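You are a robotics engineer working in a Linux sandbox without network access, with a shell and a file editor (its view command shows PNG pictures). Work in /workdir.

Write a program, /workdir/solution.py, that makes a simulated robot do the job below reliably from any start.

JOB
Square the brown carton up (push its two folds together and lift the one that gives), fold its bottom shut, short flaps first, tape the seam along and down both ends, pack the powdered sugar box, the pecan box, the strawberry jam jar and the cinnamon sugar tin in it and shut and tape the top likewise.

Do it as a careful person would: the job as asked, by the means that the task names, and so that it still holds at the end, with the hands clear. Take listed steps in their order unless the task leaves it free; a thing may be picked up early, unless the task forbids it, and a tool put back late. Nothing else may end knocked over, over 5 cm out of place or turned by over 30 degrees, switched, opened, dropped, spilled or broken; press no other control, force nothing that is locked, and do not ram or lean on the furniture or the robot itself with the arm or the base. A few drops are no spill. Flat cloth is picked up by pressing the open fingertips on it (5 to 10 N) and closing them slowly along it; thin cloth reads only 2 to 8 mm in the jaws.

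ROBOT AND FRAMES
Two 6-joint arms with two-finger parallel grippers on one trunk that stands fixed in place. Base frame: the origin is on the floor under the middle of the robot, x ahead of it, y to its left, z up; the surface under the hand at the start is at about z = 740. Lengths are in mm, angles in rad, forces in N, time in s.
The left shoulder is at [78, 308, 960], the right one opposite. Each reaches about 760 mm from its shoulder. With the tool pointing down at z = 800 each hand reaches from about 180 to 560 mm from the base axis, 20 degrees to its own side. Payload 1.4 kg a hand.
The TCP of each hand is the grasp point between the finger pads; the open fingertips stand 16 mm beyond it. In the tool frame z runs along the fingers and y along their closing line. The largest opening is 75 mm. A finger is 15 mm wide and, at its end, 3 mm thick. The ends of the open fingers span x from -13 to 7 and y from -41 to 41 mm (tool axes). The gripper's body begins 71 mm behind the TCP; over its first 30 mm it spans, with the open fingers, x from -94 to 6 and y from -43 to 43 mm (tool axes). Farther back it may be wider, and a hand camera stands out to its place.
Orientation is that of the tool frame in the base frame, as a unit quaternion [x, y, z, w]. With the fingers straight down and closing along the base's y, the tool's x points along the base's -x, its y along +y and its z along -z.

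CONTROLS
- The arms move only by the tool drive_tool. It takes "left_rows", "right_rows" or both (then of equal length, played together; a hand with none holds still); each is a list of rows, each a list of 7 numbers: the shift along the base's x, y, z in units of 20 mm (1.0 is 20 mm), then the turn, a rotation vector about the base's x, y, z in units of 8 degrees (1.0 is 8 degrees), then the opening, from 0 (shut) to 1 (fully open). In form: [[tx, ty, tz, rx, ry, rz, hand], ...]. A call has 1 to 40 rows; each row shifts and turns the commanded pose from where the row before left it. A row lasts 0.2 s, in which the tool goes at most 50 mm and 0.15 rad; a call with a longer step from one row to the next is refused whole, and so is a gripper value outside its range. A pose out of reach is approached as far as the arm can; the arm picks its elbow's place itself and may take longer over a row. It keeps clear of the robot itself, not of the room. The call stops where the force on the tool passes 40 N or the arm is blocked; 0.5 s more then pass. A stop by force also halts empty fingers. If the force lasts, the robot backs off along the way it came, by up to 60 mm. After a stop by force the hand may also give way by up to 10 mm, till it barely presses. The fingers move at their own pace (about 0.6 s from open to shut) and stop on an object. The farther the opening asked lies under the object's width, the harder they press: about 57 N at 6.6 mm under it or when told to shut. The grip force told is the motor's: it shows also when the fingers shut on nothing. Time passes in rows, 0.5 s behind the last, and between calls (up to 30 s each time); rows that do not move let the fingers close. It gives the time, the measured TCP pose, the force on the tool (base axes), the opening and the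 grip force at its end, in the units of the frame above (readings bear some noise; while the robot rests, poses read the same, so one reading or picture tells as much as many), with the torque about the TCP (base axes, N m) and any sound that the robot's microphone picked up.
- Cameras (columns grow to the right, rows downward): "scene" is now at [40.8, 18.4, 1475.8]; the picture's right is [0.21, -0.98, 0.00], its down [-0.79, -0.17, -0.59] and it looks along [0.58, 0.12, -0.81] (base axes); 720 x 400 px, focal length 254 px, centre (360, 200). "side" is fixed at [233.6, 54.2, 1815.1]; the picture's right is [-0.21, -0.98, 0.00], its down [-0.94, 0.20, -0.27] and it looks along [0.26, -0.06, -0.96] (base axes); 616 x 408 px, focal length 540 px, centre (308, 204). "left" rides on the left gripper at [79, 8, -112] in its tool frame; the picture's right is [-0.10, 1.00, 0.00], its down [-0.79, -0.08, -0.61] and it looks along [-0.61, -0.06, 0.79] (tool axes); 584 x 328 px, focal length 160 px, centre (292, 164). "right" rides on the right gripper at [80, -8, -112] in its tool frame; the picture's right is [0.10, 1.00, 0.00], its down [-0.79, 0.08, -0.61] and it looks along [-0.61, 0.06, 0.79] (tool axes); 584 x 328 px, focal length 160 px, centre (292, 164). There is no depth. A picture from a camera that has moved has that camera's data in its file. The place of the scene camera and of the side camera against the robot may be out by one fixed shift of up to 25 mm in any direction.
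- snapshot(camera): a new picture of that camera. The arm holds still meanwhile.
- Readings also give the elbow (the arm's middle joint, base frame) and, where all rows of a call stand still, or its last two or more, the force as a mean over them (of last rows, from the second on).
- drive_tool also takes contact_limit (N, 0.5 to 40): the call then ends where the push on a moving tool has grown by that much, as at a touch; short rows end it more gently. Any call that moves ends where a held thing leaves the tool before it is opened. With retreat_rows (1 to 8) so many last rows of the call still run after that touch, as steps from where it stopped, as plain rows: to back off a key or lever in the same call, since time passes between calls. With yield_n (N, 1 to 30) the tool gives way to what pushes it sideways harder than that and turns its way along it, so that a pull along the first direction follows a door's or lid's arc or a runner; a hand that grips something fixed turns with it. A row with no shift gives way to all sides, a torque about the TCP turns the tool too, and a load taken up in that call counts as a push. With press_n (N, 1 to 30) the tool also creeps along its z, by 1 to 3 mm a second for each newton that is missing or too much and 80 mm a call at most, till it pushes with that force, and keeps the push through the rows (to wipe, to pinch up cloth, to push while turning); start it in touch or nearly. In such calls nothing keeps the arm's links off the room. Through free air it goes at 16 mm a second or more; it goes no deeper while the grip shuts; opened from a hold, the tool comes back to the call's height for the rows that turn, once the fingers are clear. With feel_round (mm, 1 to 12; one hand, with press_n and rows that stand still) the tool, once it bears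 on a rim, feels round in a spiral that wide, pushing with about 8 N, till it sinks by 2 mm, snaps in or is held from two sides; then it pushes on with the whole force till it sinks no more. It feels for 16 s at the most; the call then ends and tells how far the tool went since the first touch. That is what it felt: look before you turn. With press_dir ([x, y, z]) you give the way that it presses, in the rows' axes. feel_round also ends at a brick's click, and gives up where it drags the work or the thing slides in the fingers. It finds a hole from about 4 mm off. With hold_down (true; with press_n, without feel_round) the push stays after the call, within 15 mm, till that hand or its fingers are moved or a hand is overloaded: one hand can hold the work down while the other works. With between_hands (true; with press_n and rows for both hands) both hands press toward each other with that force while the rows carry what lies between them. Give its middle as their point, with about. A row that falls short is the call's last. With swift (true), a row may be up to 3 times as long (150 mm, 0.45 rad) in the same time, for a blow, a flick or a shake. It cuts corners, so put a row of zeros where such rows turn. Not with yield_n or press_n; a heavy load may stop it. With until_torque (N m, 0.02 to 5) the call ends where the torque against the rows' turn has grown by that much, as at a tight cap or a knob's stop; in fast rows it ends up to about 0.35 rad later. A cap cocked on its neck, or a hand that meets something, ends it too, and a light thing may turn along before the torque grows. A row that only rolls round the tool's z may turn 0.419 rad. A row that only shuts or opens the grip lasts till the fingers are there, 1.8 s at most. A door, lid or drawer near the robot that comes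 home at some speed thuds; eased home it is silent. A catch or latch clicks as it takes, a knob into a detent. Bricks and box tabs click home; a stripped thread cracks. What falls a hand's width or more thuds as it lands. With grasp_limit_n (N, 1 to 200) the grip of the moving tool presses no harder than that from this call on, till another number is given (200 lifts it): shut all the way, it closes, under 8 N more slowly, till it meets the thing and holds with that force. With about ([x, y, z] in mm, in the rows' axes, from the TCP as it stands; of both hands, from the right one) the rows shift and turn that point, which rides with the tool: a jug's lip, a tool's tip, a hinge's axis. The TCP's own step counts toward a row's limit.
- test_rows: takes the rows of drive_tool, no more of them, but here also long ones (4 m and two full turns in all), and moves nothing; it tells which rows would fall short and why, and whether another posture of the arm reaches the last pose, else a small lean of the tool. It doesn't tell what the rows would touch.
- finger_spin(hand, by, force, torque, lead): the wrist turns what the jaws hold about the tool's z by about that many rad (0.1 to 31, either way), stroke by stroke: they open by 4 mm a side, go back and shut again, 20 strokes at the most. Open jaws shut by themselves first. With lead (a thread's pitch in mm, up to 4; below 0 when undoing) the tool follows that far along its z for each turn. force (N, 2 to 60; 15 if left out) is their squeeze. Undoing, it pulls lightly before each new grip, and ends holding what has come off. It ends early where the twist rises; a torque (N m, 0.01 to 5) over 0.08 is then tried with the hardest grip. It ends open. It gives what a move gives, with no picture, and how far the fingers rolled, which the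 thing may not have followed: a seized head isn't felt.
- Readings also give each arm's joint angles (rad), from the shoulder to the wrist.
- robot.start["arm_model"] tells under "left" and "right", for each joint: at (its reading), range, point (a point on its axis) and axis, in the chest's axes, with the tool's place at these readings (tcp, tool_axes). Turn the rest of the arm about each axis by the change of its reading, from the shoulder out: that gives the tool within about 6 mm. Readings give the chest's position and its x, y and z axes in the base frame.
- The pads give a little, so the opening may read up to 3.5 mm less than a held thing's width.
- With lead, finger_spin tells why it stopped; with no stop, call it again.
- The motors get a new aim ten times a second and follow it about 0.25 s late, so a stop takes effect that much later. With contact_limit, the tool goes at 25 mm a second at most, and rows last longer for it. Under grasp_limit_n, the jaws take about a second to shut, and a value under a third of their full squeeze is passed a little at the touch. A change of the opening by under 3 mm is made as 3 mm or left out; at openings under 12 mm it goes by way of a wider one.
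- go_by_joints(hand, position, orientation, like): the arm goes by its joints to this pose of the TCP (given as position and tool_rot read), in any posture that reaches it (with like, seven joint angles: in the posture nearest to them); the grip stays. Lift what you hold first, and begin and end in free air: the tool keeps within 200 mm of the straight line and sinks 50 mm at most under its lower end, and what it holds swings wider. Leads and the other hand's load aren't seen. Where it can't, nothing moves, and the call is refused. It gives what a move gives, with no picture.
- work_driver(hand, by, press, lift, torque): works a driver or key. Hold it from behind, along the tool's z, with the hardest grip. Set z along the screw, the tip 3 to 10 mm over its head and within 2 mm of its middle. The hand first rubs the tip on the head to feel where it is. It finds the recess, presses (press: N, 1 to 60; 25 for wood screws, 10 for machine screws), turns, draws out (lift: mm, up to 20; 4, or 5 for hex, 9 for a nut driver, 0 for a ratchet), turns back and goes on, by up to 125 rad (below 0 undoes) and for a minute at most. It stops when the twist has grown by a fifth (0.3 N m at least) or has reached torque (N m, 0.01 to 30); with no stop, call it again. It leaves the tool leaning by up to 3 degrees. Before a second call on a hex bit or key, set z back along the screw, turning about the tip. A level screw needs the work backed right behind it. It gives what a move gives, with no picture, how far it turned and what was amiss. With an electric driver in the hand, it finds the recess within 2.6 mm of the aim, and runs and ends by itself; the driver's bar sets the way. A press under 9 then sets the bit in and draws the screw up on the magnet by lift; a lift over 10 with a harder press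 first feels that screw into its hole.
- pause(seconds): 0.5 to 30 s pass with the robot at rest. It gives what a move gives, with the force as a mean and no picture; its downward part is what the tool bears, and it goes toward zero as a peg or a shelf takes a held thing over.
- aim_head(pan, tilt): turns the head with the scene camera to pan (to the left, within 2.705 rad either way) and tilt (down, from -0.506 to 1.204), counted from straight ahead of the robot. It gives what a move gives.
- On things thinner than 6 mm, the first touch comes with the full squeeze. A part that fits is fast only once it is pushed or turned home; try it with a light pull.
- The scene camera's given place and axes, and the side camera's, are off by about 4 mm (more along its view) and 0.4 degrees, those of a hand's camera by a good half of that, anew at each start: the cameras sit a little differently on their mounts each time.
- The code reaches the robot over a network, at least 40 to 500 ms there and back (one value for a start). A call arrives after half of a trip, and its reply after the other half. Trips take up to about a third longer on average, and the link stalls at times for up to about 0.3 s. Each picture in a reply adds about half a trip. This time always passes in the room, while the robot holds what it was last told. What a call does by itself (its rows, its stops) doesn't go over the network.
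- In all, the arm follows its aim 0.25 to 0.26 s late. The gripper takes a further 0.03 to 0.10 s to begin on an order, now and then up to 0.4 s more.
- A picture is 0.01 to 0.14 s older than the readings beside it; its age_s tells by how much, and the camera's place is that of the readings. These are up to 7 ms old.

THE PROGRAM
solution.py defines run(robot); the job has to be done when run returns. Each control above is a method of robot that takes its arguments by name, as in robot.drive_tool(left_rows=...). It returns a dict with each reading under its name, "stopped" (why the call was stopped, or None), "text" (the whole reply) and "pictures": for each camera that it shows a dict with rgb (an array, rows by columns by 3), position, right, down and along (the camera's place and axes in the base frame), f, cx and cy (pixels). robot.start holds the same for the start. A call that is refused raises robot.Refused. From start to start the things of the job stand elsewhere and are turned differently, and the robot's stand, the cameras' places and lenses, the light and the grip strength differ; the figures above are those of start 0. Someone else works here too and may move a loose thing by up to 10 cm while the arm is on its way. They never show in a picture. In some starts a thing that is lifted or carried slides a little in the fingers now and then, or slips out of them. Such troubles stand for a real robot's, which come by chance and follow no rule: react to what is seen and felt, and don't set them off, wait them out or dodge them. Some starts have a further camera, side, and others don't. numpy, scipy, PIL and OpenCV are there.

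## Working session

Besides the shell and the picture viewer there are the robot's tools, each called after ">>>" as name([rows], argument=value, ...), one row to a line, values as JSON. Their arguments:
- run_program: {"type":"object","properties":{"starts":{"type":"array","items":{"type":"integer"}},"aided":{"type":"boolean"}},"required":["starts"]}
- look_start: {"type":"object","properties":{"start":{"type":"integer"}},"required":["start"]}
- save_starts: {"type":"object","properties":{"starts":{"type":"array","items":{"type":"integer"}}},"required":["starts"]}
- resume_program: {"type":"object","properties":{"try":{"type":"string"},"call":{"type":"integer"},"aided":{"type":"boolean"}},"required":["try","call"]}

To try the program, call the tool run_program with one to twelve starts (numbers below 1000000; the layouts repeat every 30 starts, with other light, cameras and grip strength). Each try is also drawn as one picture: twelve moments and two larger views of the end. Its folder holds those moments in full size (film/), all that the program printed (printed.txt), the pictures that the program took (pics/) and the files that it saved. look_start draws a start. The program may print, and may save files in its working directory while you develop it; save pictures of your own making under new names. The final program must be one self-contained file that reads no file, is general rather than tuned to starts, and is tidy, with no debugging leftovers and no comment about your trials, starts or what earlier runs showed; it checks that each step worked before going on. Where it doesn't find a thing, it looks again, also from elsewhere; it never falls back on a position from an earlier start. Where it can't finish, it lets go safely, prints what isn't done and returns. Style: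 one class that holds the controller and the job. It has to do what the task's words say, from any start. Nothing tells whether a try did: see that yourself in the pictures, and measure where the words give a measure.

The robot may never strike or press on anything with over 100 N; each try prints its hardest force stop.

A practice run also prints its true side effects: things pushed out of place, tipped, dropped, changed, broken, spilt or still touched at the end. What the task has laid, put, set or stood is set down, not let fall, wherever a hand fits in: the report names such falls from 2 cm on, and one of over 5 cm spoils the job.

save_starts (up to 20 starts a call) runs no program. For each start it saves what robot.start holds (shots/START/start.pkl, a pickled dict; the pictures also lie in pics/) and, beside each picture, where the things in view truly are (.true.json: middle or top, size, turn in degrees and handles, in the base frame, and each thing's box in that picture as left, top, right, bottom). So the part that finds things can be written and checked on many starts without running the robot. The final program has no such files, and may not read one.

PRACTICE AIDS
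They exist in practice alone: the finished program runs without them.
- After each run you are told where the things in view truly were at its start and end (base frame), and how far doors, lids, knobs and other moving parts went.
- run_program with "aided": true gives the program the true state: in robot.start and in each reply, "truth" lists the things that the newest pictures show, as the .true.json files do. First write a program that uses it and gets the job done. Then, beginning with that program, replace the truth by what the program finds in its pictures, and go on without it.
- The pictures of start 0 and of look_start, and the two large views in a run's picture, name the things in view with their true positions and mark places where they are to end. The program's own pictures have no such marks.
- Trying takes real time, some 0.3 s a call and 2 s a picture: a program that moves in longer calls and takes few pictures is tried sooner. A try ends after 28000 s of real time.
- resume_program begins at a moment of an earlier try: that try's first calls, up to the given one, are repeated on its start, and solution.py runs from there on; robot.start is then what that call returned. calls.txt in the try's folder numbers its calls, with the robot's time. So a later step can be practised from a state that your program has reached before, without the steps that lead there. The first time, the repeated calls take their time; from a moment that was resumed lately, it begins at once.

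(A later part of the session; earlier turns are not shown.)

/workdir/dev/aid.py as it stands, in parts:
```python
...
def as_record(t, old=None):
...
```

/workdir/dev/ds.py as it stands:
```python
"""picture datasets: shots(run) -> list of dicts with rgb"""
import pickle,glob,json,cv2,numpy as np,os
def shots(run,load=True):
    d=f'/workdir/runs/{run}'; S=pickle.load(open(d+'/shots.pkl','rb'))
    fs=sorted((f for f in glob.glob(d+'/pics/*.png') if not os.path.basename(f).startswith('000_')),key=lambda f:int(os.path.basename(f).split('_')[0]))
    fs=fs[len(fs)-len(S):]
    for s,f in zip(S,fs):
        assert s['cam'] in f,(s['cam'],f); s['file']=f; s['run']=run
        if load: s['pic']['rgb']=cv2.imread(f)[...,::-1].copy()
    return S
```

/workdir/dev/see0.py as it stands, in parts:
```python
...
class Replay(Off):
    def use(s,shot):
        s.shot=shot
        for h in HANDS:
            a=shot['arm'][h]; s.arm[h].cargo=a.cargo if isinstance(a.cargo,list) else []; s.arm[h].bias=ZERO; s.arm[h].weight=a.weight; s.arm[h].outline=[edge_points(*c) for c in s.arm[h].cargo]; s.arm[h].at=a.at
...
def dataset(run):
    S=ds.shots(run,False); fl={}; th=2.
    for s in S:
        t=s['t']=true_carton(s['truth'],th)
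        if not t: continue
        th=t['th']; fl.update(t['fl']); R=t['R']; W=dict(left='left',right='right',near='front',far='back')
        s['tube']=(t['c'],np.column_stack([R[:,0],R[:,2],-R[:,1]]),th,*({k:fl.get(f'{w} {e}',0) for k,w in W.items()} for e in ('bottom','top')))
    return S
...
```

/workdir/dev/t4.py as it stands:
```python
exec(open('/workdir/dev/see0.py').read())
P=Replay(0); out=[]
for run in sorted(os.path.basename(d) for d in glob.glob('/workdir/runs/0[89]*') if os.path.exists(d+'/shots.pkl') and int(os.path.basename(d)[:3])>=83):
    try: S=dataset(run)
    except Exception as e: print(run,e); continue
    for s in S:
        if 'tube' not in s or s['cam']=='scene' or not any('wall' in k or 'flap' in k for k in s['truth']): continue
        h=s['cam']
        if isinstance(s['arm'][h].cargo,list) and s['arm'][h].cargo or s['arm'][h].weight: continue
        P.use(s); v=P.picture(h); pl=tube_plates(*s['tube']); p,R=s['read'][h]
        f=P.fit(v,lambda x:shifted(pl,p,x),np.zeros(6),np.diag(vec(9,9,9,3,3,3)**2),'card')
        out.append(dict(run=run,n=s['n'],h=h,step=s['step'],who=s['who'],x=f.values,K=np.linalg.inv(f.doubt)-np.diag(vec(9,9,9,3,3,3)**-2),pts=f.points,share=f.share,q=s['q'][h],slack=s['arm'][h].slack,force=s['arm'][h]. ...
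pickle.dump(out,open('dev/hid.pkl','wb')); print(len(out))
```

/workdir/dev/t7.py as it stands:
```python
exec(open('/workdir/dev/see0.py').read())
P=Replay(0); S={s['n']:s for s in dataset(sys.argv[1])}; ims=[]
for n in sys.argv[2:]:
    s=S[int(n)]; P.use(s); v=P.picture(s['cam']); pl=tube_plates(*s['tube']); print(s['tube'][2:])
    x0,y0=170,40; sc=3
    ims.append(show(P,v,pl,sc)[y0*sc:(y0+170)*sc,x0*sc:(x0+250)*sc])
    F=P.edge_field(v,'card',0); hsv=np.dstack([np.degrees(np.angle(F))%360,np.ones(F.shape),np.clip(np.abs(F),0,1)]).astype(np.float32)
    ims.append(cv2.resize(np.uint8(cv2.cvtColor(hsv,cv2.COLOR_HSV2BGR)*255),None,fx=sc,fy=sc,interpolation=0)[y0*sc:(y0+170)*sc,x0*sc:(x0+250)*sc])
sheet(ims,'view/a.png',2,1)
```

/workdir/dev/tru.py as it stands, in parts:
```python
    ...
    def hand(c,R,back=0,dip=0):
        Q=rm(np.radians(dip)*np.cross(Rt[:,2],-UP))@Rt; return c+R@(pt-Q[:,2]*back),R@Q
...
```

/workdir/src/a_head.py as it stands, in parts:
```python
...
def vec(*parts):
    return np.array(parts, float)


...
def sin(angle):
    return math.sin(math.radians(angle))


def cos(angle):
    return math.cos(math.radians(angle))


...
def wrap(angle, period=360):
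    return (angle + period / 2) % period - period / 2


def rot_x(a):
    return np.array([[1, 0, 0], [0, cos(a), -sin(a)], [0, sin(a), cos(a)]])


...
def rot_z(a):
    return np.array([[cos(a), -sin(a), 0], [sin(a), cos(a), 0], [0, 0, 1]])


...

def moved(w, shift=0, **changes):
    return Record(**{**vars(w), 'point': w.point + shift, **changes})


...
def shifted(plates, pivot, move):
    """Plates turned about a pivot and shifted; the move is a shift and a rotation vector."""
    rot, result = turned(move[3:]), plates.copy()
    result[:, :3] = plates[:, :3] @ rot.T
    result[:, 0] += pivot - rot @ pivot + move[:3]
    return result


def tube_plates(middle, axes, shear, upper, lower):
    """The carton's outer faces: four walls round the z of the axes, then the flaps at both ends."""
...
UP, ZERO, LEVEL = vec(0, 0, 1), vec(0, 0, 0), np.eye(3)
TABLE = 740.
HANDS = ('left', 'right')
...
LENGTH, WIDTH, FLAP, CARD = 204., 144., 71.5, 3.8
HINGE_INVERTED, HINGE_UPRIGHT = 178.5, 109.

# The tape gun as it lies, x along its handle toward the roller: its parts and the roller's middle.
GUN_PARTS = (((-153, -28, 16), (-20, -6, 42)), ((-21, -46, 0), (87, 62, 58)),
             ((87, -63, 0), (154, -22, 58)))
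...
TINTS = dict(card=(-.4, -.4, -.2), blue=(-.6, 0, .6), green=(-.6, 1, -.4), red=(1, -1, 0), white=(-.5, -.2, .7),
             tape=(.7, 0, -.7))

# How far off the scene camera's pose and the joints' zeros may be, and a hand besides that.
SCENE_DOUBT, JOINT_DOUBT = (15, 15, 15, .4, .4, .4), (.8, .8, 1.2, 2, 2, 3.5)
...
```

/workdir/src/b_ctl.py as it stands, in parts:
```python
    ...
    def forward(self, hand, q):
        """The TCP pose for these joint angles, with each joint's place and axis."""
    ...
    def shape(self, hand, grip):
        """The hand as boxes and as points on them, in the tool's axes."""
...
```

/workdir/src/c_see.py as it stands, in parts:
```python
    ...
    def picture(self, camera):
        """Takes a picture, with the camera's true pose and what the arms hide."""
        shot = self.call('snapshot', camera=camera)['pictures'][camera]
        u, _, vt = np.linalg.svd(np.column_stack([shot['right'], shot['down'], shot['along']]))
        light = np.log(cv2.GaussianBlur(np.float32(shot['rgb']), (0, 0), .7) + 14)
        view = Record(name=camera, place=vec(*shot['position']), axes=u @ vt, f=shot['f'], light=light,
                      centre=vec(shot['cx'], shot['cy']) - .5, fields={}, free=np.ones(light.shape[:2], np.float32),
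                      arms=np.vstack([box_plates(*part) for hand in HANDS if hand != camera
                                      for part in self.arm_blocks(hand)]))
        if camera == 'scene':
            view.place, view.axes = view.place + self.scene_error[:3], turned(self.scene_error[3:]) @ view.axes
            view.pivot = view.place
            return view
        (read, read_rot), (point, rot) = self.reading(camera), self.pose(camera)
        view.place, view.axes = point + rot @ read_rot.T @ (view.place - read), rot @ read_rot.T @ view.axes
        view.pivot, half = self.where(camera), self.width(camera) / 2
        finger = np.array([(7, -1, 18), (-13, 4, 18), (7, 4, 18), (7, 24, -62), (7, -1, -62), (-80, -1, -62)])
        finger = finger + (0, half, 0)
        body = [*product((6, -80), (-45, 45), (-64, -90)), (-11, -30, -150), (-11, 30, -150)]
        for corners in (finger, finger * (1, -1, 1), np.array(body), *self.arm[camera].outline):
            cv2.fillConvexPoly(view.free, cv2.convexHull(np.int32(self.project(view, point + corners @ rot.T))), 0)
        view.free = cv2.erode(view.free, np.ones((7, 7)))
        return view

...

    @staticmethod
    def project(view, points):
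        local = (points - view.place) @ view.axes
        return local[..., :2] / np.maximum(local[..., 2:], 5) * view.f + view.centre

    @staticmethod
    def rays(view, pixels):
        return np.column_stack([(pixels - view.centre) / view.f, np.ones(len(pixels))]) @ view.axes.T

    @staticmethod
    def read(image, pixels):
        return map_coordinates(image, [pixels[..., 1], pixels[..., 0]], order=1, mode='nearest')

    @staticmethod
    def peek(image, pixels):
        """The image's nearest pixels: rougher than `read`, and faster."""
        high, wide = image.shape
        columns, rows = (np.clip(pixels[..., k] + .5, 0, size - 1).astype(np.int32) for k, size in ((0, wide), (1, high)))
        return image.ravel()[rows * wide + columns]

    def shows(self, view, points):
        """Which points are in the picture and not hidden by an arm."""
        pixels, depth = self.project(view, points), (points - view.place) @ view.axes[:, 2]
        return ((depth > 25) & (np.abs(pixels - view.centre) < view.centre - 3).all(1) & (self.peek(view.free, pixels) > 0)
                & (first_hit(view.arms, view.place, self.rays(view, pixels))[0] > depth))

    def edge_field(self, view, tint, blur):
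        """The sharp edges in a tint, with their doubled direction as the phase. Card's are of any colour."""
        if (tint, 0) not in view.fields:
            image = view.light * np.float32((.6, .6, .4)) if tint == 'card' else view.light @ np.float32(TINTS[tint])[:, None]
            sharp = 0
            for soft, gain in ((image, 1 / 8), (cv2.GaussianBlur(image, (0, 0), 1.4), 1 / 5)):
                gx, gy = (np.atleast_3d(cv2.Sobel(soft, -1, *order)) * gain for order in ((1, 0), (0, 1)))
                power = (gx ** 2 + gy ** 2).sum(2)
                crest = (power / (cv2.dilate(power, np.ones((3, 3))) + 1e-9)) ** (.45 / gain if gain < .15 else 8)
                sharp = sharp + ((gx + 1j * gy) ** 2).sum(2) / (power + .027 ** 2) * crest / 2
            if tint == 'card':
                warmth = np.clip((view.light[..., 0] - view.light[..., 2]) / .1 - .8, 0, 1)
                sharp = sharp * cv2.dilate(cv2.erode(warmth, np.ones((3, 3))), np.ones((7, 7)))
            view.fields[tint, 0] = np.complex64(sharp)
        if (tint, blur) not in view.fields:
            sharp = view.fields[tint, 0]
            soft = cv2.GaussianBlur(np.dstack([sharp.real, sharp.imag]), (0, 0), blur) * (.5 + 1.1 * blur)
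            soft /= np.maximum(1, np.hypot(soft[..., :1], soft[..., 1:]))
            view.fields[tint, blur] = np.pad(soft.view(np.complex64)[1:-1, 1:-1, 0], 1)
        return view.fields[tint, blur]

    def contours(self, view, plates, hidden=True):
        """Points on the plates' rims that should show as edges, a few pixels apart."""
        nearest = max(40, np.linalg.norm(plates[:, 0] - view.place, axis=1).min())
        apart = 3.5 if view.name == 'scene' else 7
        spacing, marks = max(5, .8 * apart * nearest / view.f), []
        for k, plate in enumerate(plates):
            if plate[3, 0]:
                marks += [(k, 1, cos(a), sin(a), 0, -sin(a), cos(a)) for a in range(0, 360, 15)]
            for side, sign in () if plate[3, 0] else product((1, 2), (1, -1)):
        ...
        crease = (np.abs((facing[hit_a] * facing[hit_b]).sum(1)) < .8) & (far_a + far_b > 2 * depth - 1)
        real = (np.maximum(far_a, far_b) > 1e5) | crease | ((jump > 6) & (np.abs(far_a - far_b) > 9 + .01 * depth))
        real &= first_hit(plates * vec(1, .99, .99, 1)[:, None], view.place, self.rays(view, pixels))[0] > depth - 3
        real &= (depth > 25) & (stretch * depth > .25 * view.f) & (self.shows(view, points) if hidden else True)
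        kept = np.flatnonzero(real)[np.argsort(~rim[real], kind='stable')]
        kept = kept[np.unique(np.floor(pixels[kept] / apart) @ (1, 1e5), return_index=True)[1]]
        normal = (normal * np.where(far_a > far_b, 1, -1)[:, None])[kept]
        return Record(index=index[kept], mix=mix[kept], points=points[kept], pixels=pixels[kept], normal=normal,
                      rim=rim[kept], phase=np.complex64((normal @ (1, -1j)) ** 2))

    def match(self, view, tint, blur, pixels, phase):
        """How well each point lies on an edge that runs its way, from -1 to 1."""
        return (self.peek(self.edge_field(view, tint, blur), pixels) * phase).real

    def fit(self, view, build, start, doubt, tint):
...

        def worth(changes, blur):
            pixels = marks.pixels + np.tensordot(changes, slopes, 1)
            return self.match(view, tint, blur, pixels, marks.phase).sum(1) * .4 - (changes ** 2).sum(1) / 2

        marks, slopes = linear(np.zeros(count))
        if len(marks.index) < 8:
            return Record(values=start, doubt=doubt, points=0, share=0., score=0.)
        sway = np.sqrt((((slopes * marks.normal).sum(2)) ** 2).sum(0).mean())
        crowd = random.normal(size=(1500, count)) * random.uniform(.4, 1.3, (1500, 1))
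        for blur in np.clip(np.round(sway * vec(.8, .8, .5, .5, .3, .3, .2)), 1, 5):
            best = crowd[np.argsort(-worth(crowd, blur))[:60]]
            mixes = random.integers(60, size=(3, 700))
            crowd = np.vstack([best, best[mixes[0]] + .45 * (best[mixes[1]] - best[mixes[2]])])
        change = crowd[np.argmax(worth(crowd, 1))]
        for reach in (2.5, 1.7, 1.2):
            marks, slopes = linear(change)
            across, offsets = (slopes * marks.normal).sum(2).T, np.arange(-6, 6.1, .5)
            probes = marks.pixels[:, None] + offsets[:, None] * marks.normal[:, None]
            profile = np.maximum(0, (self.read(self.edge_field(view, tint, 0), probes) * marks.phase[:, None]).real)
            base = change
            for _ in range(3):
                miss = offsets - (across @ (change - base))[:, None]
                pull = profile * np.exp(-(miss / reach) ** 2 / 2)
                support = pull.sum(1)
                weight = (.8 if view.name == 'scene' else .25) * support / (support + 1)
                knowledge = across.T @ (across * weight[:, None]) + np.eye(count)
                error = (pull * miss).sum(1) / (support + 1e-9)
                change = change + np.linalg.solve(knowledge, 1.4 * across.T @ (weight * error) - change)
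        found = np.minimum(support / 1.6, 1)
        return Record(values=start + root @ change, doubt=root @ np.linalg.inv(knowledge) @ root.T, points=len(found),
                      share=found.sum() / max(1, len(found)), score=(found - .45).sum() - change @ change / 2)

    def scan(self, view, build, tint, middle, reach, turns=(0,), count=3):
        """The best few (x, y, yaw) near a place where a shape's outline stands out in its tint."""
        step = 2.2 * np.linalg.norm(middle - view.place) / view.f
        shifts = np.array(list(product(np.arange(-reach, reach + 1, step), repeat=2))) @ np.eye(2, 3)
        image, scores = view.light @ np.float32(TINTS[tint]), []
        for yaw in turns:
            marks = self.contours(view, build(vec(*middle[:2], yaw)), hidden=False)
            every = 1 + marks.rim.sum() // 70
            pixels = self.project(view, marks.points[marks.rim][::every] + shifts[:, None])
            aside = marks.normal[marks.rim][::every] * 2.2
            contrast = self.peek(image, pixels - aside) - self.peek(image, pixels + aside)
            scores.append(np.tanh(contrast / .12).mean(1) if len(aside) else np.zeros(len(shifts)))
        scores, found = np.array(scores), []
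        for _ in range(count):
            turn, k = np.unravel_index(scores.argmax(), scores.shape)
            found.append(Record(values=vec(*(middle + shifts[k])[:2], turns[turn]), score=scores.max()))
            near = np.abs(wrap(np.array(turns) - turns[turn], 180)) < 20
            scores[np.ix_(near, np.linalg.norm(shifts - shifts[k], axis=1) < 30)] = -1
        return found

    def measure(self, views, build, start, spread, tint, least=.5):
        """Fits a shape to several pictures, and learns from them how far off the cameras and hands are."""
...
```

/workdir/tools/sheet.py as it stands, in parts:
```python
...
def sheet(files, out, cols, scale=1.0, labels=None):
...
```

View /workdir/view/a.png

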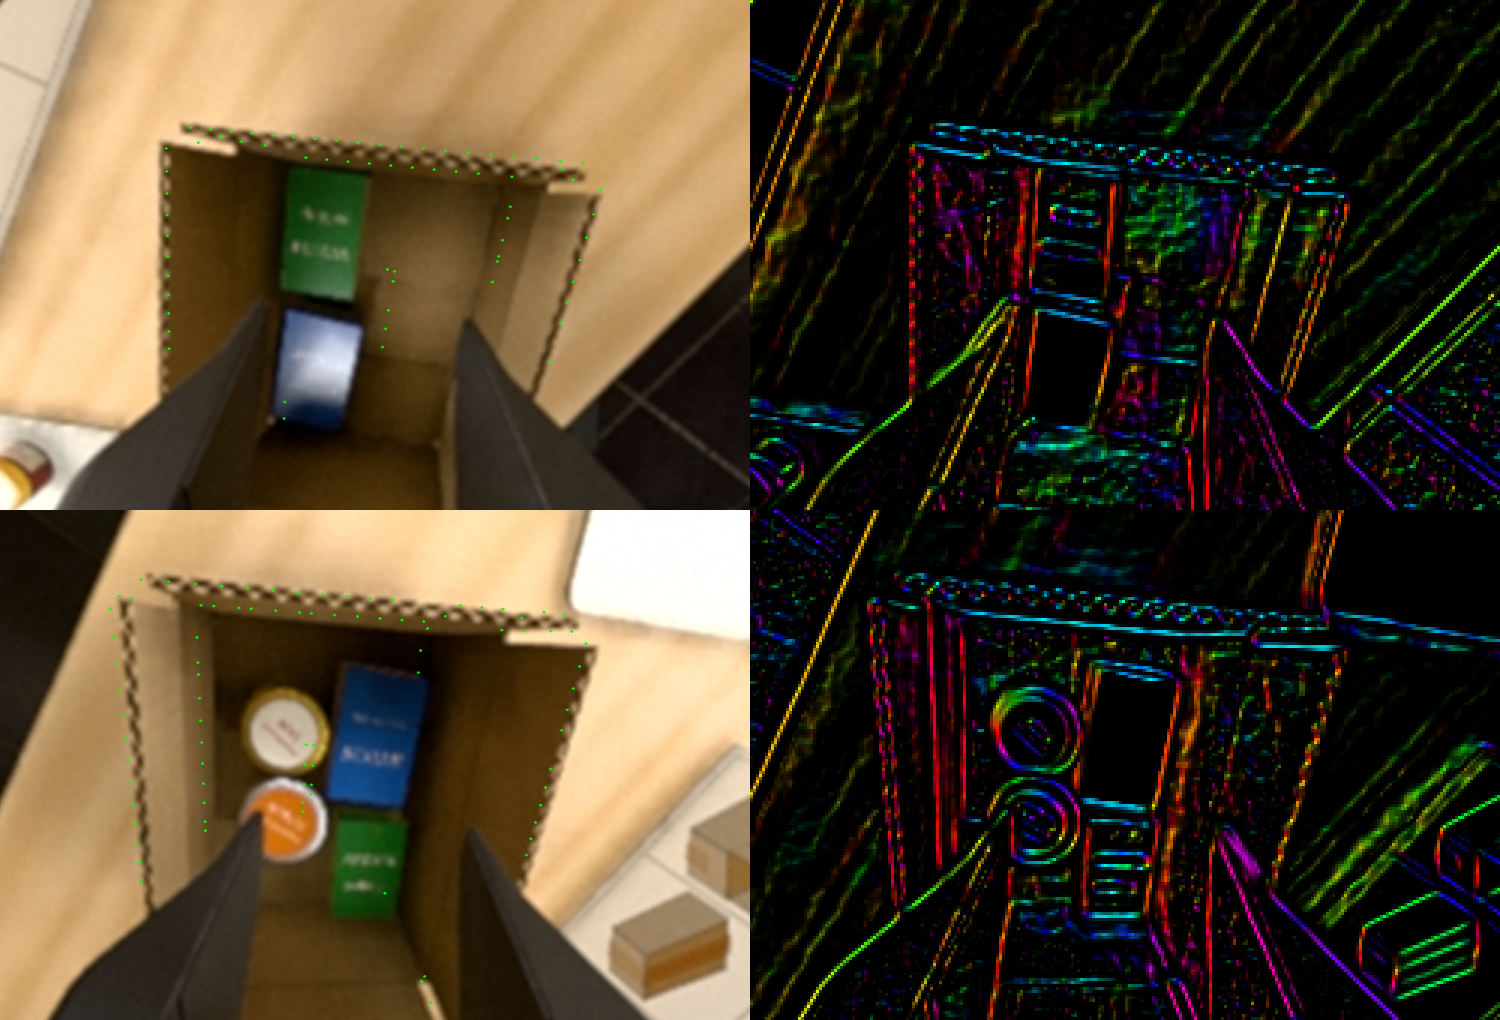

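```bash
cd /workdir && python3 - <<'E'
p='src/c_see.py'; s=open(p).read()
a=s.index('    def edge_field'); b=s.index('    def contours')
s=s[:a]+'''    @staticmethod
    def edge_field(view, tint, blur):
        """The sharp edges in a tint, one layer for each direction, the layers set one below the other."""
        if (tint, 0) not in view.fields:
            blends = np.float32([TINTS[name] for name in ((tint, 'tape') if tint == 'card' else (tint,))])
            image, layers = cv2.transform(view.light, blends), []
            fine, broad = ([cv2.Sobel(soft, -1, *order) / 8 for order in ((1, 0), (0, 1))]
                           for soft in (image, cv2.GaussianBlur(image, (0, 0), 3)))
            y, x = np.mgrid[-4:5, -4:5]
            for a in np.arange(DIRECTIONS) * 180 / DIRECTIONS:
                line = np.exp(-((x * cos(a) + y * sin(a)) / .6) ** 2 - ((y * cos(a) - x * sin(a)) / 3.6) ** 2)
                slope = cv2.filter2D(cv2.addWeighted(fine[0], cos(a), fine[1], sin(a), 0), -1, line / line.sum())
                sharp = np.abs(slope) - np.abs(cv2.addWeighted(broad[0], cos(a), broad[1], sin(a), 0)) * 1.2
                sharp = np.maximum(0, sharp if sharp.ndim == 2 else np.maximum(sharp[..., 0], sharp[..., 1])) ** 2
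                layers.append(sharp)
            layers = np.array(layers)
            layers /= cv2.dilate(layers.max(0), np.ones((3, 3))) + FAINT ** 2
            if tint == 'card':
                layers *= cv2.dilate(cv2.erode(np.clip(image[..., 1] * 14 - .8, 0, 1), np.ones((3, 3))), np.ones((7, 7)))
            view.fields[tint, 0] = layers.reshape(-1, layers.shape[2])
        if (tint, blur) not in view.fields:
            soft = cv2.GaussianBlur(view.fields[tint, 0], (0, 0), blur).reshape(DIRECTIONS, *view.free.shape)
            soft = np.minimum(1, (soft - soft.mean(0)) * (.9 + 1.6 * blur))
            soft[:, [0, -1]] = soft[:, :, [0, -1]] = 0
            view.fields[tint, blur] = soft.reshape(-1, soft.shape[2])
        return view.fields[tint, blur]

'''+s[b:]
s=s.replace("rim=rim[kept], phase=np.complex64((normal @ (1, -1j)) ** 2))","rim=rim[kept], layer=np.int32(np.round(np.arctan2(*normal.T[::-1]) / np.pi * DIRECTIONS)) % DIRECTIONS)")
s=s.replace('''    def match(self, view, tint, blur, pixels, phase):
        """How well each point lies on an edge that runs its way, from -1 to 1."""
        return (self.peek(self.edge_field(view, tint, blur), pixels) * phase).real
''','''    def match(self, view, tint, blur, pixels, layer):
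        """How well each point lies on an edge that runs its way, up to 1."""
        return self.peek(view, self.edge_field(view, tint, blur), pixels, layer)
''')
s=s.replace('''    @staticmethod
    def peek(image, pixels):
        """The image's nearest pixels: rougher than `read`, and faster."""
        high, wide = image.shape
''','''    @staticmethod
    def peek(view, image, pixels, layer=0):
        """The image's nearest pixels: rougher than `read`, and faster."""
        high, wide = view.free.shape
''').replace("return image.ravel()[rows * wide + columns]","return image.ravel()[(layer * high + rows) * wide + columns]")
s=s.replace("self.peek(view.free, pixels)","self.peek(view, view.free, pixels)").replace("self.peek(image, pixels","self.peek(view, image, pixels")
s=s.replace("pixels, marks.phase).sum(1)","pixels, marks.layer).sum(1)")
s=s.replace("profile = np.maximum(0, (self.read(self.edge_field(view, tint, 0), probes) * marks.phase[:, None]).real)","probes[..., 1] += marks.layer[:, None] * len(view.free)\n            profile = self.read(self.edge_field(view, tint, 0), probes)")
s=s.replace("for blur in np.clip(np.round(sway * vec(.8, .8, .5, .5, .3, .3, .2)), 1, 5):","for blur in (4, 4, 4, 2, 2, 2, 1) if sway > 4 else (2, 2, 2, 1, 1):")
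open(p,'w').write(s)
p='src/a_head.py'; s=open(p).read()
s=s.replace("# How far off the scene","DIRECTIONS, FAINT = 12, .01\n\n# How far off the scene")
open(p,'w').write(s)
p='dev/t7.py'; s=open(p).read()
s=s.replace("F=P.edge_field(v,'card',0); hsv=np.dstack([np.degrees(np.angle(F))%360,np.ones(F.shape),np.clip(np.abs(F),0,1)])","t0=time.time(); F=P.edge_field(v,'card',0).reshape(12,*v.free.shape); print(time.time()-t0); hsv=np.dstack([F.argmax(0)*30,np.ones(F.shape[1:]),F.max(0)])")
open(p,'w').write(s)
E
python3 dev/t7.py 088_start0 399 503; time python3 dev/t4.py; python3 dev/t5.py | head -8
```

```text
(87.2, {'left': 89.7, 'right': 89.7, 'near': 89.9, 'far': 89.7}, {'left': 0.0, 'right': -0.6, 'near': 0.9, 'far': 0.5})
0.05368757247924805
(87.2, {'left': 89.7, 'right': 89.7, 'near': 89.8, 'far': 89.8}, {'left': 0.0, 'right': -0.6, 'near': -0.5, 'far': -0.7})
0.05168461799621582
201
123 15
cartesian rms [3.3 3.2 3.3 1.2 1.  0.8] med [2.4 1.7 2.1 0.6 0.6 0.5]
     []
offsets rms [3.1  2.92 2.78 0.76 0.72 0.81] med [2.43 1.46 2.13 0.52 0.41 0.42]
     []
offsets+play rms [3.08 2.76 2.66 0.76 0.72 0.8 ] med [2.38 1.44 1.85 0.47 0.39 0.4 ]
     [[-0.15 -0.12 -0.05 -0.12 -0.08 -0.07]]
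offsets+play+load rms [2.87 2.78 2.63 0.79 0.73 0.81] med [2.18 1.43 1.97 0.51 0.42 0.41]
real	0m23.584s
user	0m36.741s
sys	0m1.151s
```

View /workdir/view/a.png

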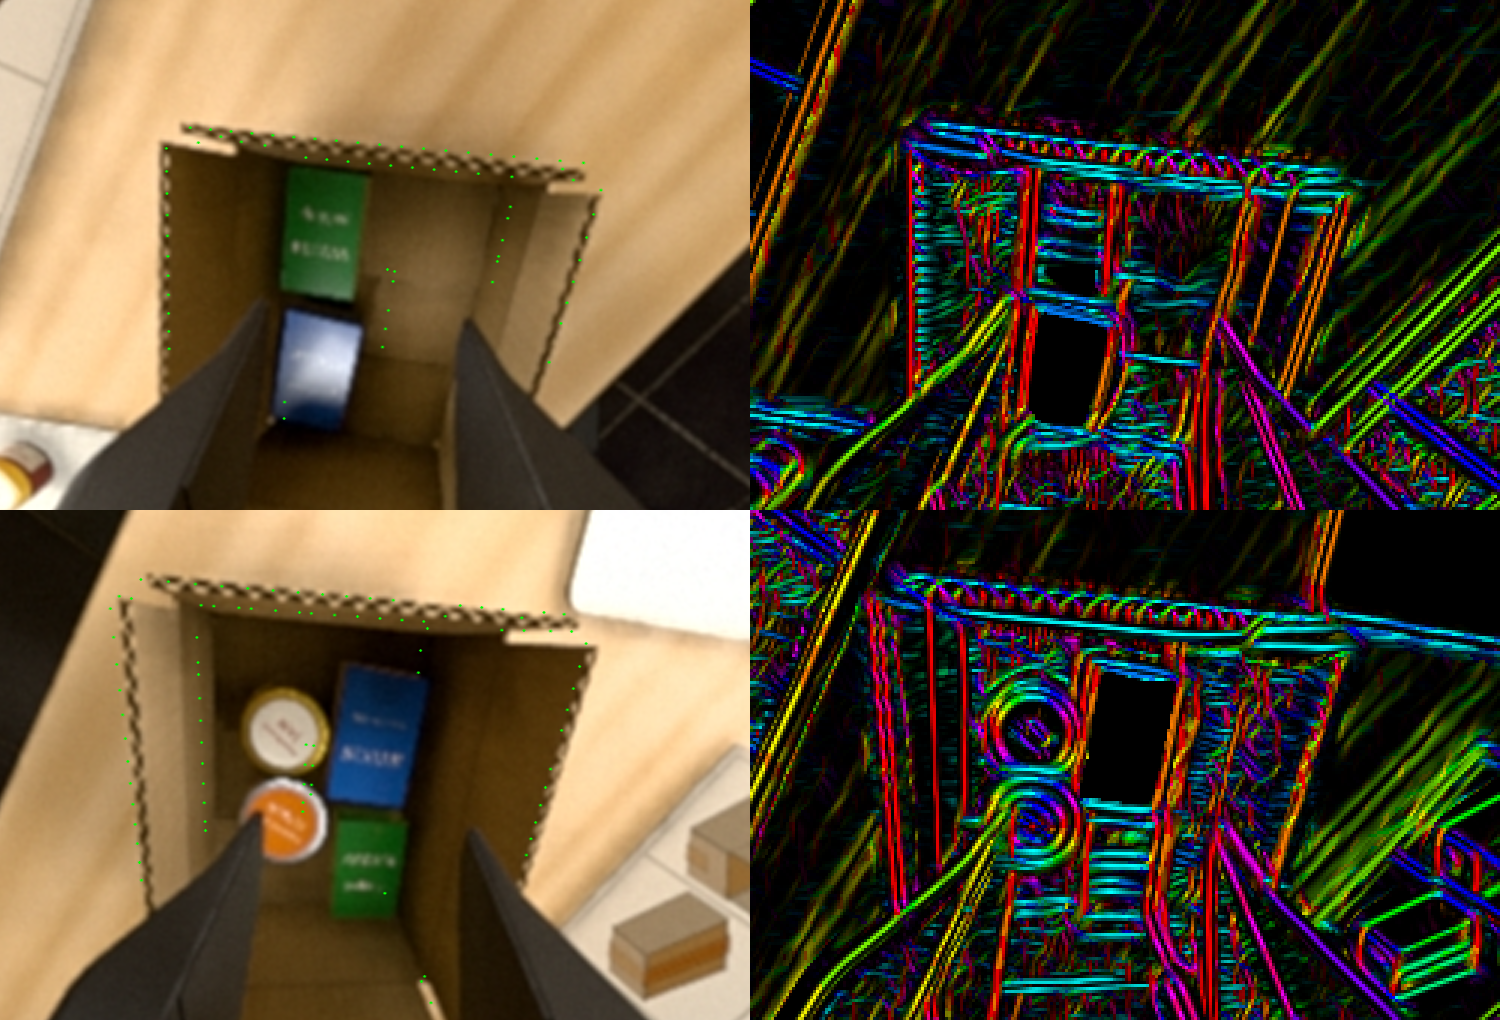

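```bash
cd /workdir && sed -i 's/(0, 0), .7) + 14)/(0, 0), .7) + DARK)/' src/c_see.py && sed -i 's/^DIRECTIONS, FAINT = 12, .01/DIRECTIONS, FAINT, DARK = 12, .01, 14/' src/a_head.py && sed -i 's/^P=Replay(0); out=\[\]/exec(sys.argv[1] if len(sys.argv)>1 else ""); P=Replay(0); out=[]/' dev/t4.py && cat > dev/t8.py <<'E'
exec(open('/workdir/dev/t4.py').read().replace("pickle.dump(out,open('dev/hid.pkl','wb')); print(len(out))",""))
D=[d for d in out if d['pts']>45]
def jac(d):
    p,R,pl,ax=P.forward(d['h'],d['q']); return np.vstack([np.radians(np.cross(ax,p-pl)).T,ax.T])
for d in D: d['J']=jac(d); d['g']=(d['run'].split('_')[1],d['h'])
sd=vec(3,3,3,.8,.8,.8)
for g in {d['g'] for d in D}:
    G=[d for d in D if d['g']==g]; w=np.ones(len(G))
    for _ in range(5):
        A=np.vstack([d['J']/sd[:,None]*k for d,k in zip(G,w)]+[np.eye(6)/2]); b=np.concatenate([-d['x']/sd*k for d,k in zip(G,w)]+[np.zeros(6)]); x=np.linalg.lstsq(A,b,rcond=None)[0]
        for d in G: d['r']=-d['x']-d['J']@x
        w=np.array([1/np.sqrt(1+((d['r']/sd)**2).sum()/8) for d in G])
e=np.array([np.sqrt(((d['r']/sd)**2).mean()) for d in D]); sh=np.array([d['share'] for d in D])
print(sys.argv[1],len(D),'median %.2f mean %.2f >2: %d'%(np.median(e),e.mean(),(e>2).sum()),'share good %.2f bad %.2f'%(np.median(sh[e<1.2]),np.median(sh[e>2])),[(d['run'][2:]+'#'+str(d['n']),round(d['share'],2).item()) for d,k in zip(D,e) if k>2][:int(sys.argv[2]) if len(sys.argv)>2 else 0])
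E
for a in "FAINT=.01;DARK=14" "FAINT=.01;DARK=40" "FAINT=.018;DARK=14" "FAINT=.018;DARK=40" "FAINT=.006;DARK=40" "FAINT=.007;DARK=90"; do python3 dev/t8.py "$a"; done
```

```text
FAINT=.01;DARK=14 151 median 0.85 mean 0.94 >2: 5 share good 0.93 bad 0.90 []
FAINT=.01;DARK=40 150 median 0.86 mean 0.94 >2: 6 share good 0.92 bad 0.89 []
FAINT=.018;DARK=14 150 median 0.84 mean 0.94 >2: 6 share good 0.92 bad 0.90 []
FAINT=.018;DARK=40 152 median 0.85 mean 0.94 >2: 5 share good 0.91 bad 0.89 []
FAINT=.006;DARK=40 151 median 0.87 mean 0.97 >2: 8 share good 0.93 bad 0.89 []
FAINT=.007;DARK=90 151 median 0.87 mean 0.91 >2: 5 share good 0.92 bad 0.92 []
```

```bash
cd /workdir && sed -i 's/^DIRECTIONS, FAINT, DARK = .*/DIRECTIONS, FAINT, DARK = 12, .012, 50/' src/a_head.py && python3 - <<'E'
p='src/c_see.py'; s=open(p).read()
a=s.index("        sway = np.sqrt("); b=s.index("        for reach in (2.5")
s=s[:a]+'''        _, sway, modes = np.linalg.svd((slopes * marks.normal).sum(2).T / math.sqrt(len(marks.index)), full_matrices=False)
        modes = modes[:max(1, (sway > .4).sum())]
        crowd = random.normal(size=(1200, len(modes))) * random.uniform(.4, 1.5, (1200, 1)) @ modes
        for blur in (4, 4, 2, 2, 2, 1) if sway[0] > 3 else (2, 2, 1, 1):
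            best = crowd[np.argsort(-worth(crowd, blur))[:50]]
            mixes = random.integers(50, size=(3, 500))
            crowd = np.vstack([best, best[mixes[0]] + .45 * (best[mixes[1]] - best[mixes[2]])])
        change = crowd[np.argmax(worth(crowd, 1))]
'''+s[b:]
s=s.replace("""        found = np.minimum(support / 1.6, 1)
""","""        found = (profile * np.exp(-(miss / 2) ** 2 / 2)).max(1)
""")
open(p,'w').write(s)
p='src/a_head.py'; s=open(p).read()
s=s.replace("def moved(w, shift=0, **changes):\n    return Record(**{**vars(w), 'point': w.point + shift, **changes})","def changed(record, **changes):\n    return Record(**{**vars(record), **changes})\n\n\ndef moved(w, shift=0, **changes):\n    return changed(w, **{'point': w.point + shift, **changes})")
s=s.replace("HINGE_INVERTED, HINGE_UPRIGHT = 178.5, 109.\n","HINGE_INVERTED, HINGE_UPRIGHT = 178.5, 109.\nSIDES = ('left', 'right', 'near', 'far')\nSTRAIGHT, SHUT = dict.fromkeys(SIDES, 0), dict.fromkeys(SIDES, 90)\n")
open(p,'w').write(s)
E
cat > src/c_things.py <<'E'

    # ------------------------------------------------------------------ seeing the carton

    @staticmethod
    def carton_values(carton):
        return vec(*carton.foot[:2], carton.yaw, carton.shear, 0, 0, 0, *carton.flaps.values(), *carton.under.values())

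    @staticmethod
    def carton_from(carton, values):
        return changed(carton, foot=vec(*values[:2], TABLE), yaw=values[2], shear=values[3], tilt=values[4:7],
                       flaps=dict(zip(SIDES, values[7:11])))

    @staticmethod
    def carton_plates(carton, values):
        """The carton's faces for (x, y, yaw, shear, rise, two tilts, four flaps, the four at the other end)."""
        axes, shear = rot_z(values[2]), values[3]
        if carton.hinge:
            middle = vec(*values[:2], TABLE + carton.hinge - 51.5)
        else:
            middle, axes = vec(*values[:2], TABLE) + axes @ vec(70 * cos(shear), 0, CARD + 70 * sin(shear)), axes @ rot_x(90)
        plates = tube_plates(middle, axes, shear, dict(zip(SIDES, values[7:11])), dict(zip(SIDES, values[11:])))
        return shifted(plates, middle, vec(0, 0, *values[4:7], 0))

    @staticmethod
    def carton_spread(carton, shift, loose):
        """How far each of the carton's values may be off; a loose carton may hang askew in a hand."""
        flat = not carton.hinge and carton.shear < 8
        flaps = [.5 if flat or carton.taped else 4 if carton.hinge else 2] * 4
        under = [.5 if flat or carton.under['near'] > 45 else 2.5] * 4
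        return vec(shift, shift, shift / 2.5, 1 if flat else 3, *vec(1, .4, .4) * (6 if loose else 1), *flaps, *under)

    def track(self, view, carton, shift, loose=False):
        """Fits the carton to one picture; tells the fit, with the carton that it gives."""
        fit = self.fit(view, lambda values: self.carton_plates(carton, values), self.carton_values(carton),
                       np.diag(self.carton_spread(carton, shift, loose) ** 2), 'card')
        fit.carton = self.carton_from(carton, fit.values)
        return fit

    def swing_flaps(self, view, carton, names):
        """The carton with each of these flaps at the angle where it best matches the picture."""
        def worth(option):
            marks = self.contours(view, self.carton_plates(option, self.carton_values(option)))
            return (self.match(view, 'card', 1, marks.pixels, marks.layer) - .25).sum()

        for name in names:
            now = carton.flaps[name]
            options = [changed(carton, flaps={**carton.flaps, name: angle})
                       for angle in (now, *range(-6, 125 if name in HANDS else 95, 6))]
            carton = max(options, key=lambda option: worth(option) - min(1.5, abs(option.flaps[name] - now) / 10))
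        return carton

    def find_carton(self, view, shapes, middle, reach):
        """The best fit of any of these shapes, turned any way, within reach of a place."""
        fits = []
        for shape in shapes:
            rest = self.carton_values(shape)[3:]
            for place in self.scan(view, lambda v: self.carton_plates(shape, vec(*v, *rest)), 'card', middle, reach,
                                   np.arange(-175, 5, 7.5), 2):
                fits.append(self.track(view, changed(shape, foot=vec(*place.values[:2], TABLE), yaw=place.values[2]), 6))
        return max(fits, key=lambda fit: fit.score)

    def look(self, *hands, flaps=(), shears=(), others=(), loose=False):
        """Measures the carton, and these hands against it.

        It may have other flap angles or another shear than was thought, or be one of some other shapes.
        """
        views, old = [self.picture(camera) for camera in ('scene', *hands)], self.carton
        fit = max((self.track(views[0], changed(old, shear=shear), 8, loose) for shear in (old.shear, *shears)),
                  key=lambda fit: fit.score)
        if others or fit.share < .55 and fit.points > 40:
            found = self.find_carton(views[0], [fit.carton, *others], old.foot, 110)
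            fit = found if found.score > fit.score + 3 else fit
        carton = self.swing_flaps(views[0], fit.carton, flaps)
        values, fits = self.measure(views, lambda values: self.carton_plates(carton, values), self.carton_values(carton),
                                    self.carton_spread(carton, 4, loose), 'card')
        self.carton, self.views = self.carton_from(carton, values), dict(zip(('scene', *hands), views))
        return fits
E
cat >> dev/see0.py <<'E'
def rec(s,old=None):
    t=s['t']; r=as_record(t,old); tb=s['tube']; r.taped=False
    if r.hinge:
        R=t['R']; C=rot_z(r.yaw); loc={w:C.T@(p-t['c']) for w,p in t['W'].items()}; true=dict(front='near',back='far',left='left',right='right')
        who=dict(left=min(loc,key=lambda w:loc[w][0]),right=max(loc,key=lambda w:loc[w][0]),near=min(loc,key=lambda w:loc[w][1]),far=max(loc,key=lambda w:loc[w][1]))
        up,dn=(tb[4],tb[3]) if R[2,1]>0 else (tb[3],tb[4])
        r.flaps={k:up[true[w]] for k,w in who.items()}; r.under={k:dn[true[w]] for k,w in who.items()}
    else: r.flaps=dict(STRAIGHT); r.under=dict(STRAIGHT)
    r.taped=min(r.flaps.values())>88
    return r
def groups(S):
    G=[];cur={}
    for s in S:
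        if not s['who'].startswith('look:') and not s['who'].startswith('survey'): cur={}; continue
        cur[s['cam']]=s
        if s['cam']=='scene': G.append(cur); cur={}
    return G
class Replay2(Replay):
    def group(s,g): s.g=g; s.use(g['scene'])
    def call(s,control,**k): sh=s.g[k['camera']]; return {'pictures':{k['camera']:{**sh['pic'],'rgb':cv2.imread(sh['file'])[...,::-1]}}}
def diff(a,b):
    d=rot_z(b.yaw).T@(a.foot-b.foot); return np.r_[d[:2],wrap(a.yaw-b.yaw,180),a.shear-b.shear,[a.flaps[k]-b.flaps[k] for k in SIDES]]
E
cat > dev/t9.py <<'E'
exec(open('/workdir/dev/see0.py').read())
np.set_printoptions(precision=0); rng=np.random.default_rng(1)
for run in sys.argv[1:]:
    P=Replay2(0); S=dataset(run); G=[g for g in groups(S) if 'tube' in g['scene']]; old=None; E=[]
    for k,g in enumerate(G):
        P.group(g); s=g['scene']; T=rec(s,old); t0=time.time()
        if k==0:
            v=P.picture('scene'); f=P.find_carton(v,[changed(T,foot=ZERO)],vec(470,-250,740),220); P.carton=f.carton; print(run,'found',diff(f.carton,T)[:4],round(f.share,2),round(time.time()-t0,1))
        else:
            P.carton=changed(T,foot=T.foot+shift+vec(*rng.normal(size=2)*5,0),yaw=T.yaw+rng.normal()*2,shear=T.shear+rng.normal()*2*(T.shear>8),flaps=dict(old.flaps) if T.hinge==old.hinge and T.hinge and not T.taped else T.flaps,under=SHUT if T.under['near']>45 else STRAIGHT)
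        fits=P.look(*[h for h in HANDS if h in g and not g[h]['arm'][h].weight],flaps=SIDES if T.hinge and not T.taped else (),loose=s['step']==3)
        d=diff(P.carton,T); shift=P.carton.foot-T.foot if k<4 else shift; old=T; d[:2]=(rot_z(T.yaw).T@(P.carton.foot-T.foot-shift))[:2]; E.append(d)
        if np.abs(d[:2]).max()>4 or np.abs(d[2:4]).max()>2.5 or np.abs(d[4:]).max()>8 or not all(f.good for f in fits.values()):
            print(' ',s['n'],s['step'],d,*[f'{c[0]}{f.share:.2f}/{f.points}' for c,f in fits.items()],np.array(list(T.flaps.values())),round(time.time()-t0,1))
    np.set_printoptions(precision=1); print('  n',len(G),'median',np.median(np.abs(E),0),'shift',shift[:2],'scene',P.scene_error,'L',P.arm['left'].offset,'R',P.arm['right'].offset); np.set_printoptions(precision=0)
E
time python3 dev/t9.py 090_start21 090_start3 090_start26
```

```text
090_start21 found [-1.  2.  0.  1.] 0.63 0.6Traceback (most recent call last):
  File "/workdir/dev/t9.py", line 13, in <module>
    if np.abs(d[:2]).max()>4 or np.abs(d[2:4]).max()>2.5 or np.abs(d[4:]).max()>8 or not all(f.good for f in fits.values()):
                                                                                                             ^^^^^^^^^^^
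AttributeError: 'NoneType' object has no attribute 'values'

real	0m1.210s
user	0m1.444s
sys	0m0.163s
```

```bash
cd /workdir && sed -i 's/^class Replay2(Replay):/class Replay2(Replay):\n    look=Packer.look/' dev/see0.py && time python3 dev/t9.py 090_start21 090_start3 090_start26
```

```text
090_start21 found [-1.  2.  0.  1.] 0.63 0.6
  65 3 [  2.   1.   1.  -0. 120.  -0.  -0.   2.] s0.54/176 [ 0. -2.  0. -2.] 0.8
  94 4 [-1. -0.  0. -1. -5. 13.  2.  1.] s0.60/192 [82. 98. -1. -1.] 0.7
  98 5 [-0. -0.  0. -1. -7. 10.  2.  1.] s0.61/196 l0.64/99 [82. 98. -1. -1.] 0.8
  102 5 [ 1.  1. -0. -2. -6.  8.  1.  3.] s0.55/152 [88. 89. -1. 72.] 0.9
  n 51 median [1.1 0.4 0.2 0.8 0.  0.  0.1 0.1] shift [ 1.8 -0.5] scene [-1.3  6.6 -6.4 -0.3 -0.2 -0.5] L [ 1.2 -0.9  2.2 -0.2 -0.5 -1.8] R [-0.7  0.  -0.5  1.5  0.3  3.7]
090_start3 found [-5.  9. -0. -0.] 0.7 0.7
  64 3 [ 4.  2.  1. -1. -3. -1. -3.  2.] s0.63/190 [0. 0. 0. 2.] 0.8
  121 5 [ 2. -1.  0. -3. -7.  6.  1.  4.] s0.60/137 [88. 89. -1. 78.] 1.1
  142 5 [ -0.  -1.   0.  -0.  -0. -47.   0.  27.] s0.62/119 l0.56/110 [89. 89. 74. 64.] 1.2
  146 5 [  1.  -1.   0.  -1. -28.   3.   1.   2.] s0.56/167 [88. 87. 44. 61.] 1.0
  266 6 [-1. -2.  1.  1. -7. 15.  2.  1.] s0.59/193 [89. 88. 53. 44.] 0.7
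  270 6 [-1. -1.  1.  1. 32.  4.  2.  2.] s0.60/182 [89. 88. 53. 44.] 0.7
  273 6 [-1. -1.  1.  1. 32.  3.  2.  1.] s0.60/184 [89. 88. 53. 44.] 0.7
  322 7 [-1. -3.  0.  5. -1.  1. -1.  2.] s0.50/186 [0 0 0 0] 0.5
  331 7 [-1. -3.  0.  5. -1.  1.  0.  2.] s0.50/176 l0.66/96 r0.63/145 [0 0 0 0] 0.8
  341 7 [ 28.  67. -18.   8.   0.   4.  11.  11.] s0.22/156 [-0.  2.  1.  1.] 0.9
  350 8 [ 92. -67.   1.  10.  36.   1. -18.  10.] s0.23/148 l0.10/126 r0.09/33 [-0.  2.  1.  1.] 1.2
  358 8 [ -52. -101.   67.   -2.    2.    0.   -0.   -2.] s0.34/213 [0 0 0 0] 0.5
  403 8 [ 1. -5.  0.  5. -1.  1.  0.  1.] s0.51/188 [0 0 0 0] 0.5
  408 8 [ 1. -4. -0.  5.  0.  3. -0.  2.] s0.52/181 [0 0 0 0] 0.5
  n 55 median [0.8 1.6 0.5 0.6 2.2 3.9 1.9 1.5] shift [7.  2.5] scene [-12.1  -2.5   0.9  -0.3  -0.3   0.6] L [ 0.6  0.5 -0.5  1.7  0.   6.8] R [ 1.2 -0.   0.1 -1.1 -2.8 -1.2]
090_start26 found [ 27. -18.  90.  -1.] 0.39 0.4
  119 4 [-2. -0. -0. -1. -3. 15.  1.  1.] s0.66/186 [ 77. 105.  -1.  -1.] 0.7
  126 5 [  0.   1.  -1.  -2. -11.   8.   1.   3.] s0.54/135 [88. 89. -1. 72.] 0.9
  146 5 [ -0.   2.  -0.  -0.  -4. -95.  -1.   8.] s0.57/109 l0.64/96 [90. 90. 90. 81.] 1.1
  175 6 [-4.  1. -1.  1.  0. -0.  0.  0.] s0.59/91 [90. 90. 90. 90.] 0.2
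  186 6 [-2.  0. -0. -1. -1.  2. 12.  1.] s0.54/162 l0.75/90 [88. 88. 53. 53.] 1.0
  189 6 [-2.  1. -0.  0. 19.  2.  2.  2.] s0.54/147 [88. 88. 53. 53.] 0.8
  193 6 [-2.  1. -0.  0. 33. 31.  2.  2.] s0.56/147 [88. 88. 53. 53.] 0.8
  196 6 [   2.    2.   -0.   -2. -106.   31.    2.    1.] s0.53/164 [88. 88. 53. 53.] 0.9
  212 6 [-2.  2. -1.  0. 20.  6.  3.  2.] s0.59/162 [87. 87. 51. 50.] 0.7
  236 6 [ 1.  4. -1.  0. -2.  7.  0.  7.] s0.60/169 [88. 88. 42. 42.] 0.6
  244 6 [ 1.  4. -0. -0. -3.  7.  0.  9.] s0.61/155 l0.71/95 r0.65/74 [88. 88. 42. 42.] 0.9
  286 6 [-4.  1. -0. -0. -7.  7.  2.  1.] s0.53/178 [86. 89. 42. 42.] 0.9
  292 6 [ -3.   1.  -1.  -1.  -8. -14.   2.   2.] s0.50/183 [86. 98. 42. 42.] 0.9
  304 6 [-4.  1. -0. -1. -8.  4.  2.  2.] s0.52/175 [86. 86. 41. 41.] 0.9
  324 7 [ 10.   5. -15.  -5.   6. -11.   2.   2.] s0.31/142 [0. 1. 0. 0.] 0.8
  331 8 [ -5. -50.  -1. -12.   6. -14. -17.   6.] s0.39/162 l0.17/88 r0.25/47 [0. 1. 0. 0.] 1.1
  339 8 [16. 73. -9.  2. 30.  5. -0.  2.] s0.27/128 [0. 1. 0. 0.] 0.7
  384 8 [  5.  10.  -2.  -2.   1.  -1.  12. -65.] s0.35/98 [ 0.  1.  0. 71.] 0.8
  389 8 [  4.  10.   1.  -4.   1.   0.   2. -81.] s0.38/82 [  0.   1.  -2. 123.] 0.7
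  393 8 [ 24.  64.  -0.  -4.  18.   0.  -6. -75.] s0.47/88 r0.22/117 [  0.   1.  -2. 111.] 0.8
  436 8 [20. 14. 81. -3.  1. -2.  5.  4.] s0.40/134 r0.08/28 [0 0 0 0] 0.5
  n 55 median [2.2 0.8 0.3 0.8 1.3 2.5 1.7 1.3] shift [ 7. -9.] scene [-0.7  1.8 -9.8 -0.  -0.2 -0.4] L [ 0.   0.2  0.1  0.3  0.6 -1.5] R [-0.1  0.6 -1.2  1.1 -0.9 -0.6]
real	1m45.778s
user	2m36.579s
sys	0m1.418s
```

```bash
cd /workdir && cat > dev/t10.py <<'E'
exec(open('/workdir/dev/see0.py').read())
ims=[];lab=[]
for a in sys.argv[1:]:
    run,n=a.split('#'); P=Replay2(0); S={s['n']:s for s in dataset(run)}; s=S[int(n)]; P.group({'scene':s}); T=rec(s); v=P.picture('scene')
    f=P.track(v,T,10); pl=P.carton_plates(T,f.values); m=P.contours(v,pl); sc=3
    im=cv2.resize(cv2.imread(s['file']),None,fx=sc,fy=sc,interpolation=cv2.INTER_CUBIC)
    for p,k in zip(m.pixels,P.match(v,'card',1,m.pixels,m.layer)): cv2.circle(im,tuple(np.int32(((p+.5)*sc-.5)*8)),9,(0,255,0) if k>.3 else (255,0,255),-1,cv2.LINE_AA,3)
    c=np.int32(np.clip(m.pixels.mean(0)*sc,250,np.array(im.shape[1::-1])-250)); ims.append(im[c[1]-230:c[1]+230,c[0]-250:c[0]+250]); lab.append(f'{a[4:]} {f.share:.2f}')
sheet(ims,'view/a.png',3,1,lab)
E
python3 dev/t10.py 090_start26#5 090_start21#65 090_start21#94 090_start3#322 090_start26#324 090_start26#146
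```

```text
(no output)
```

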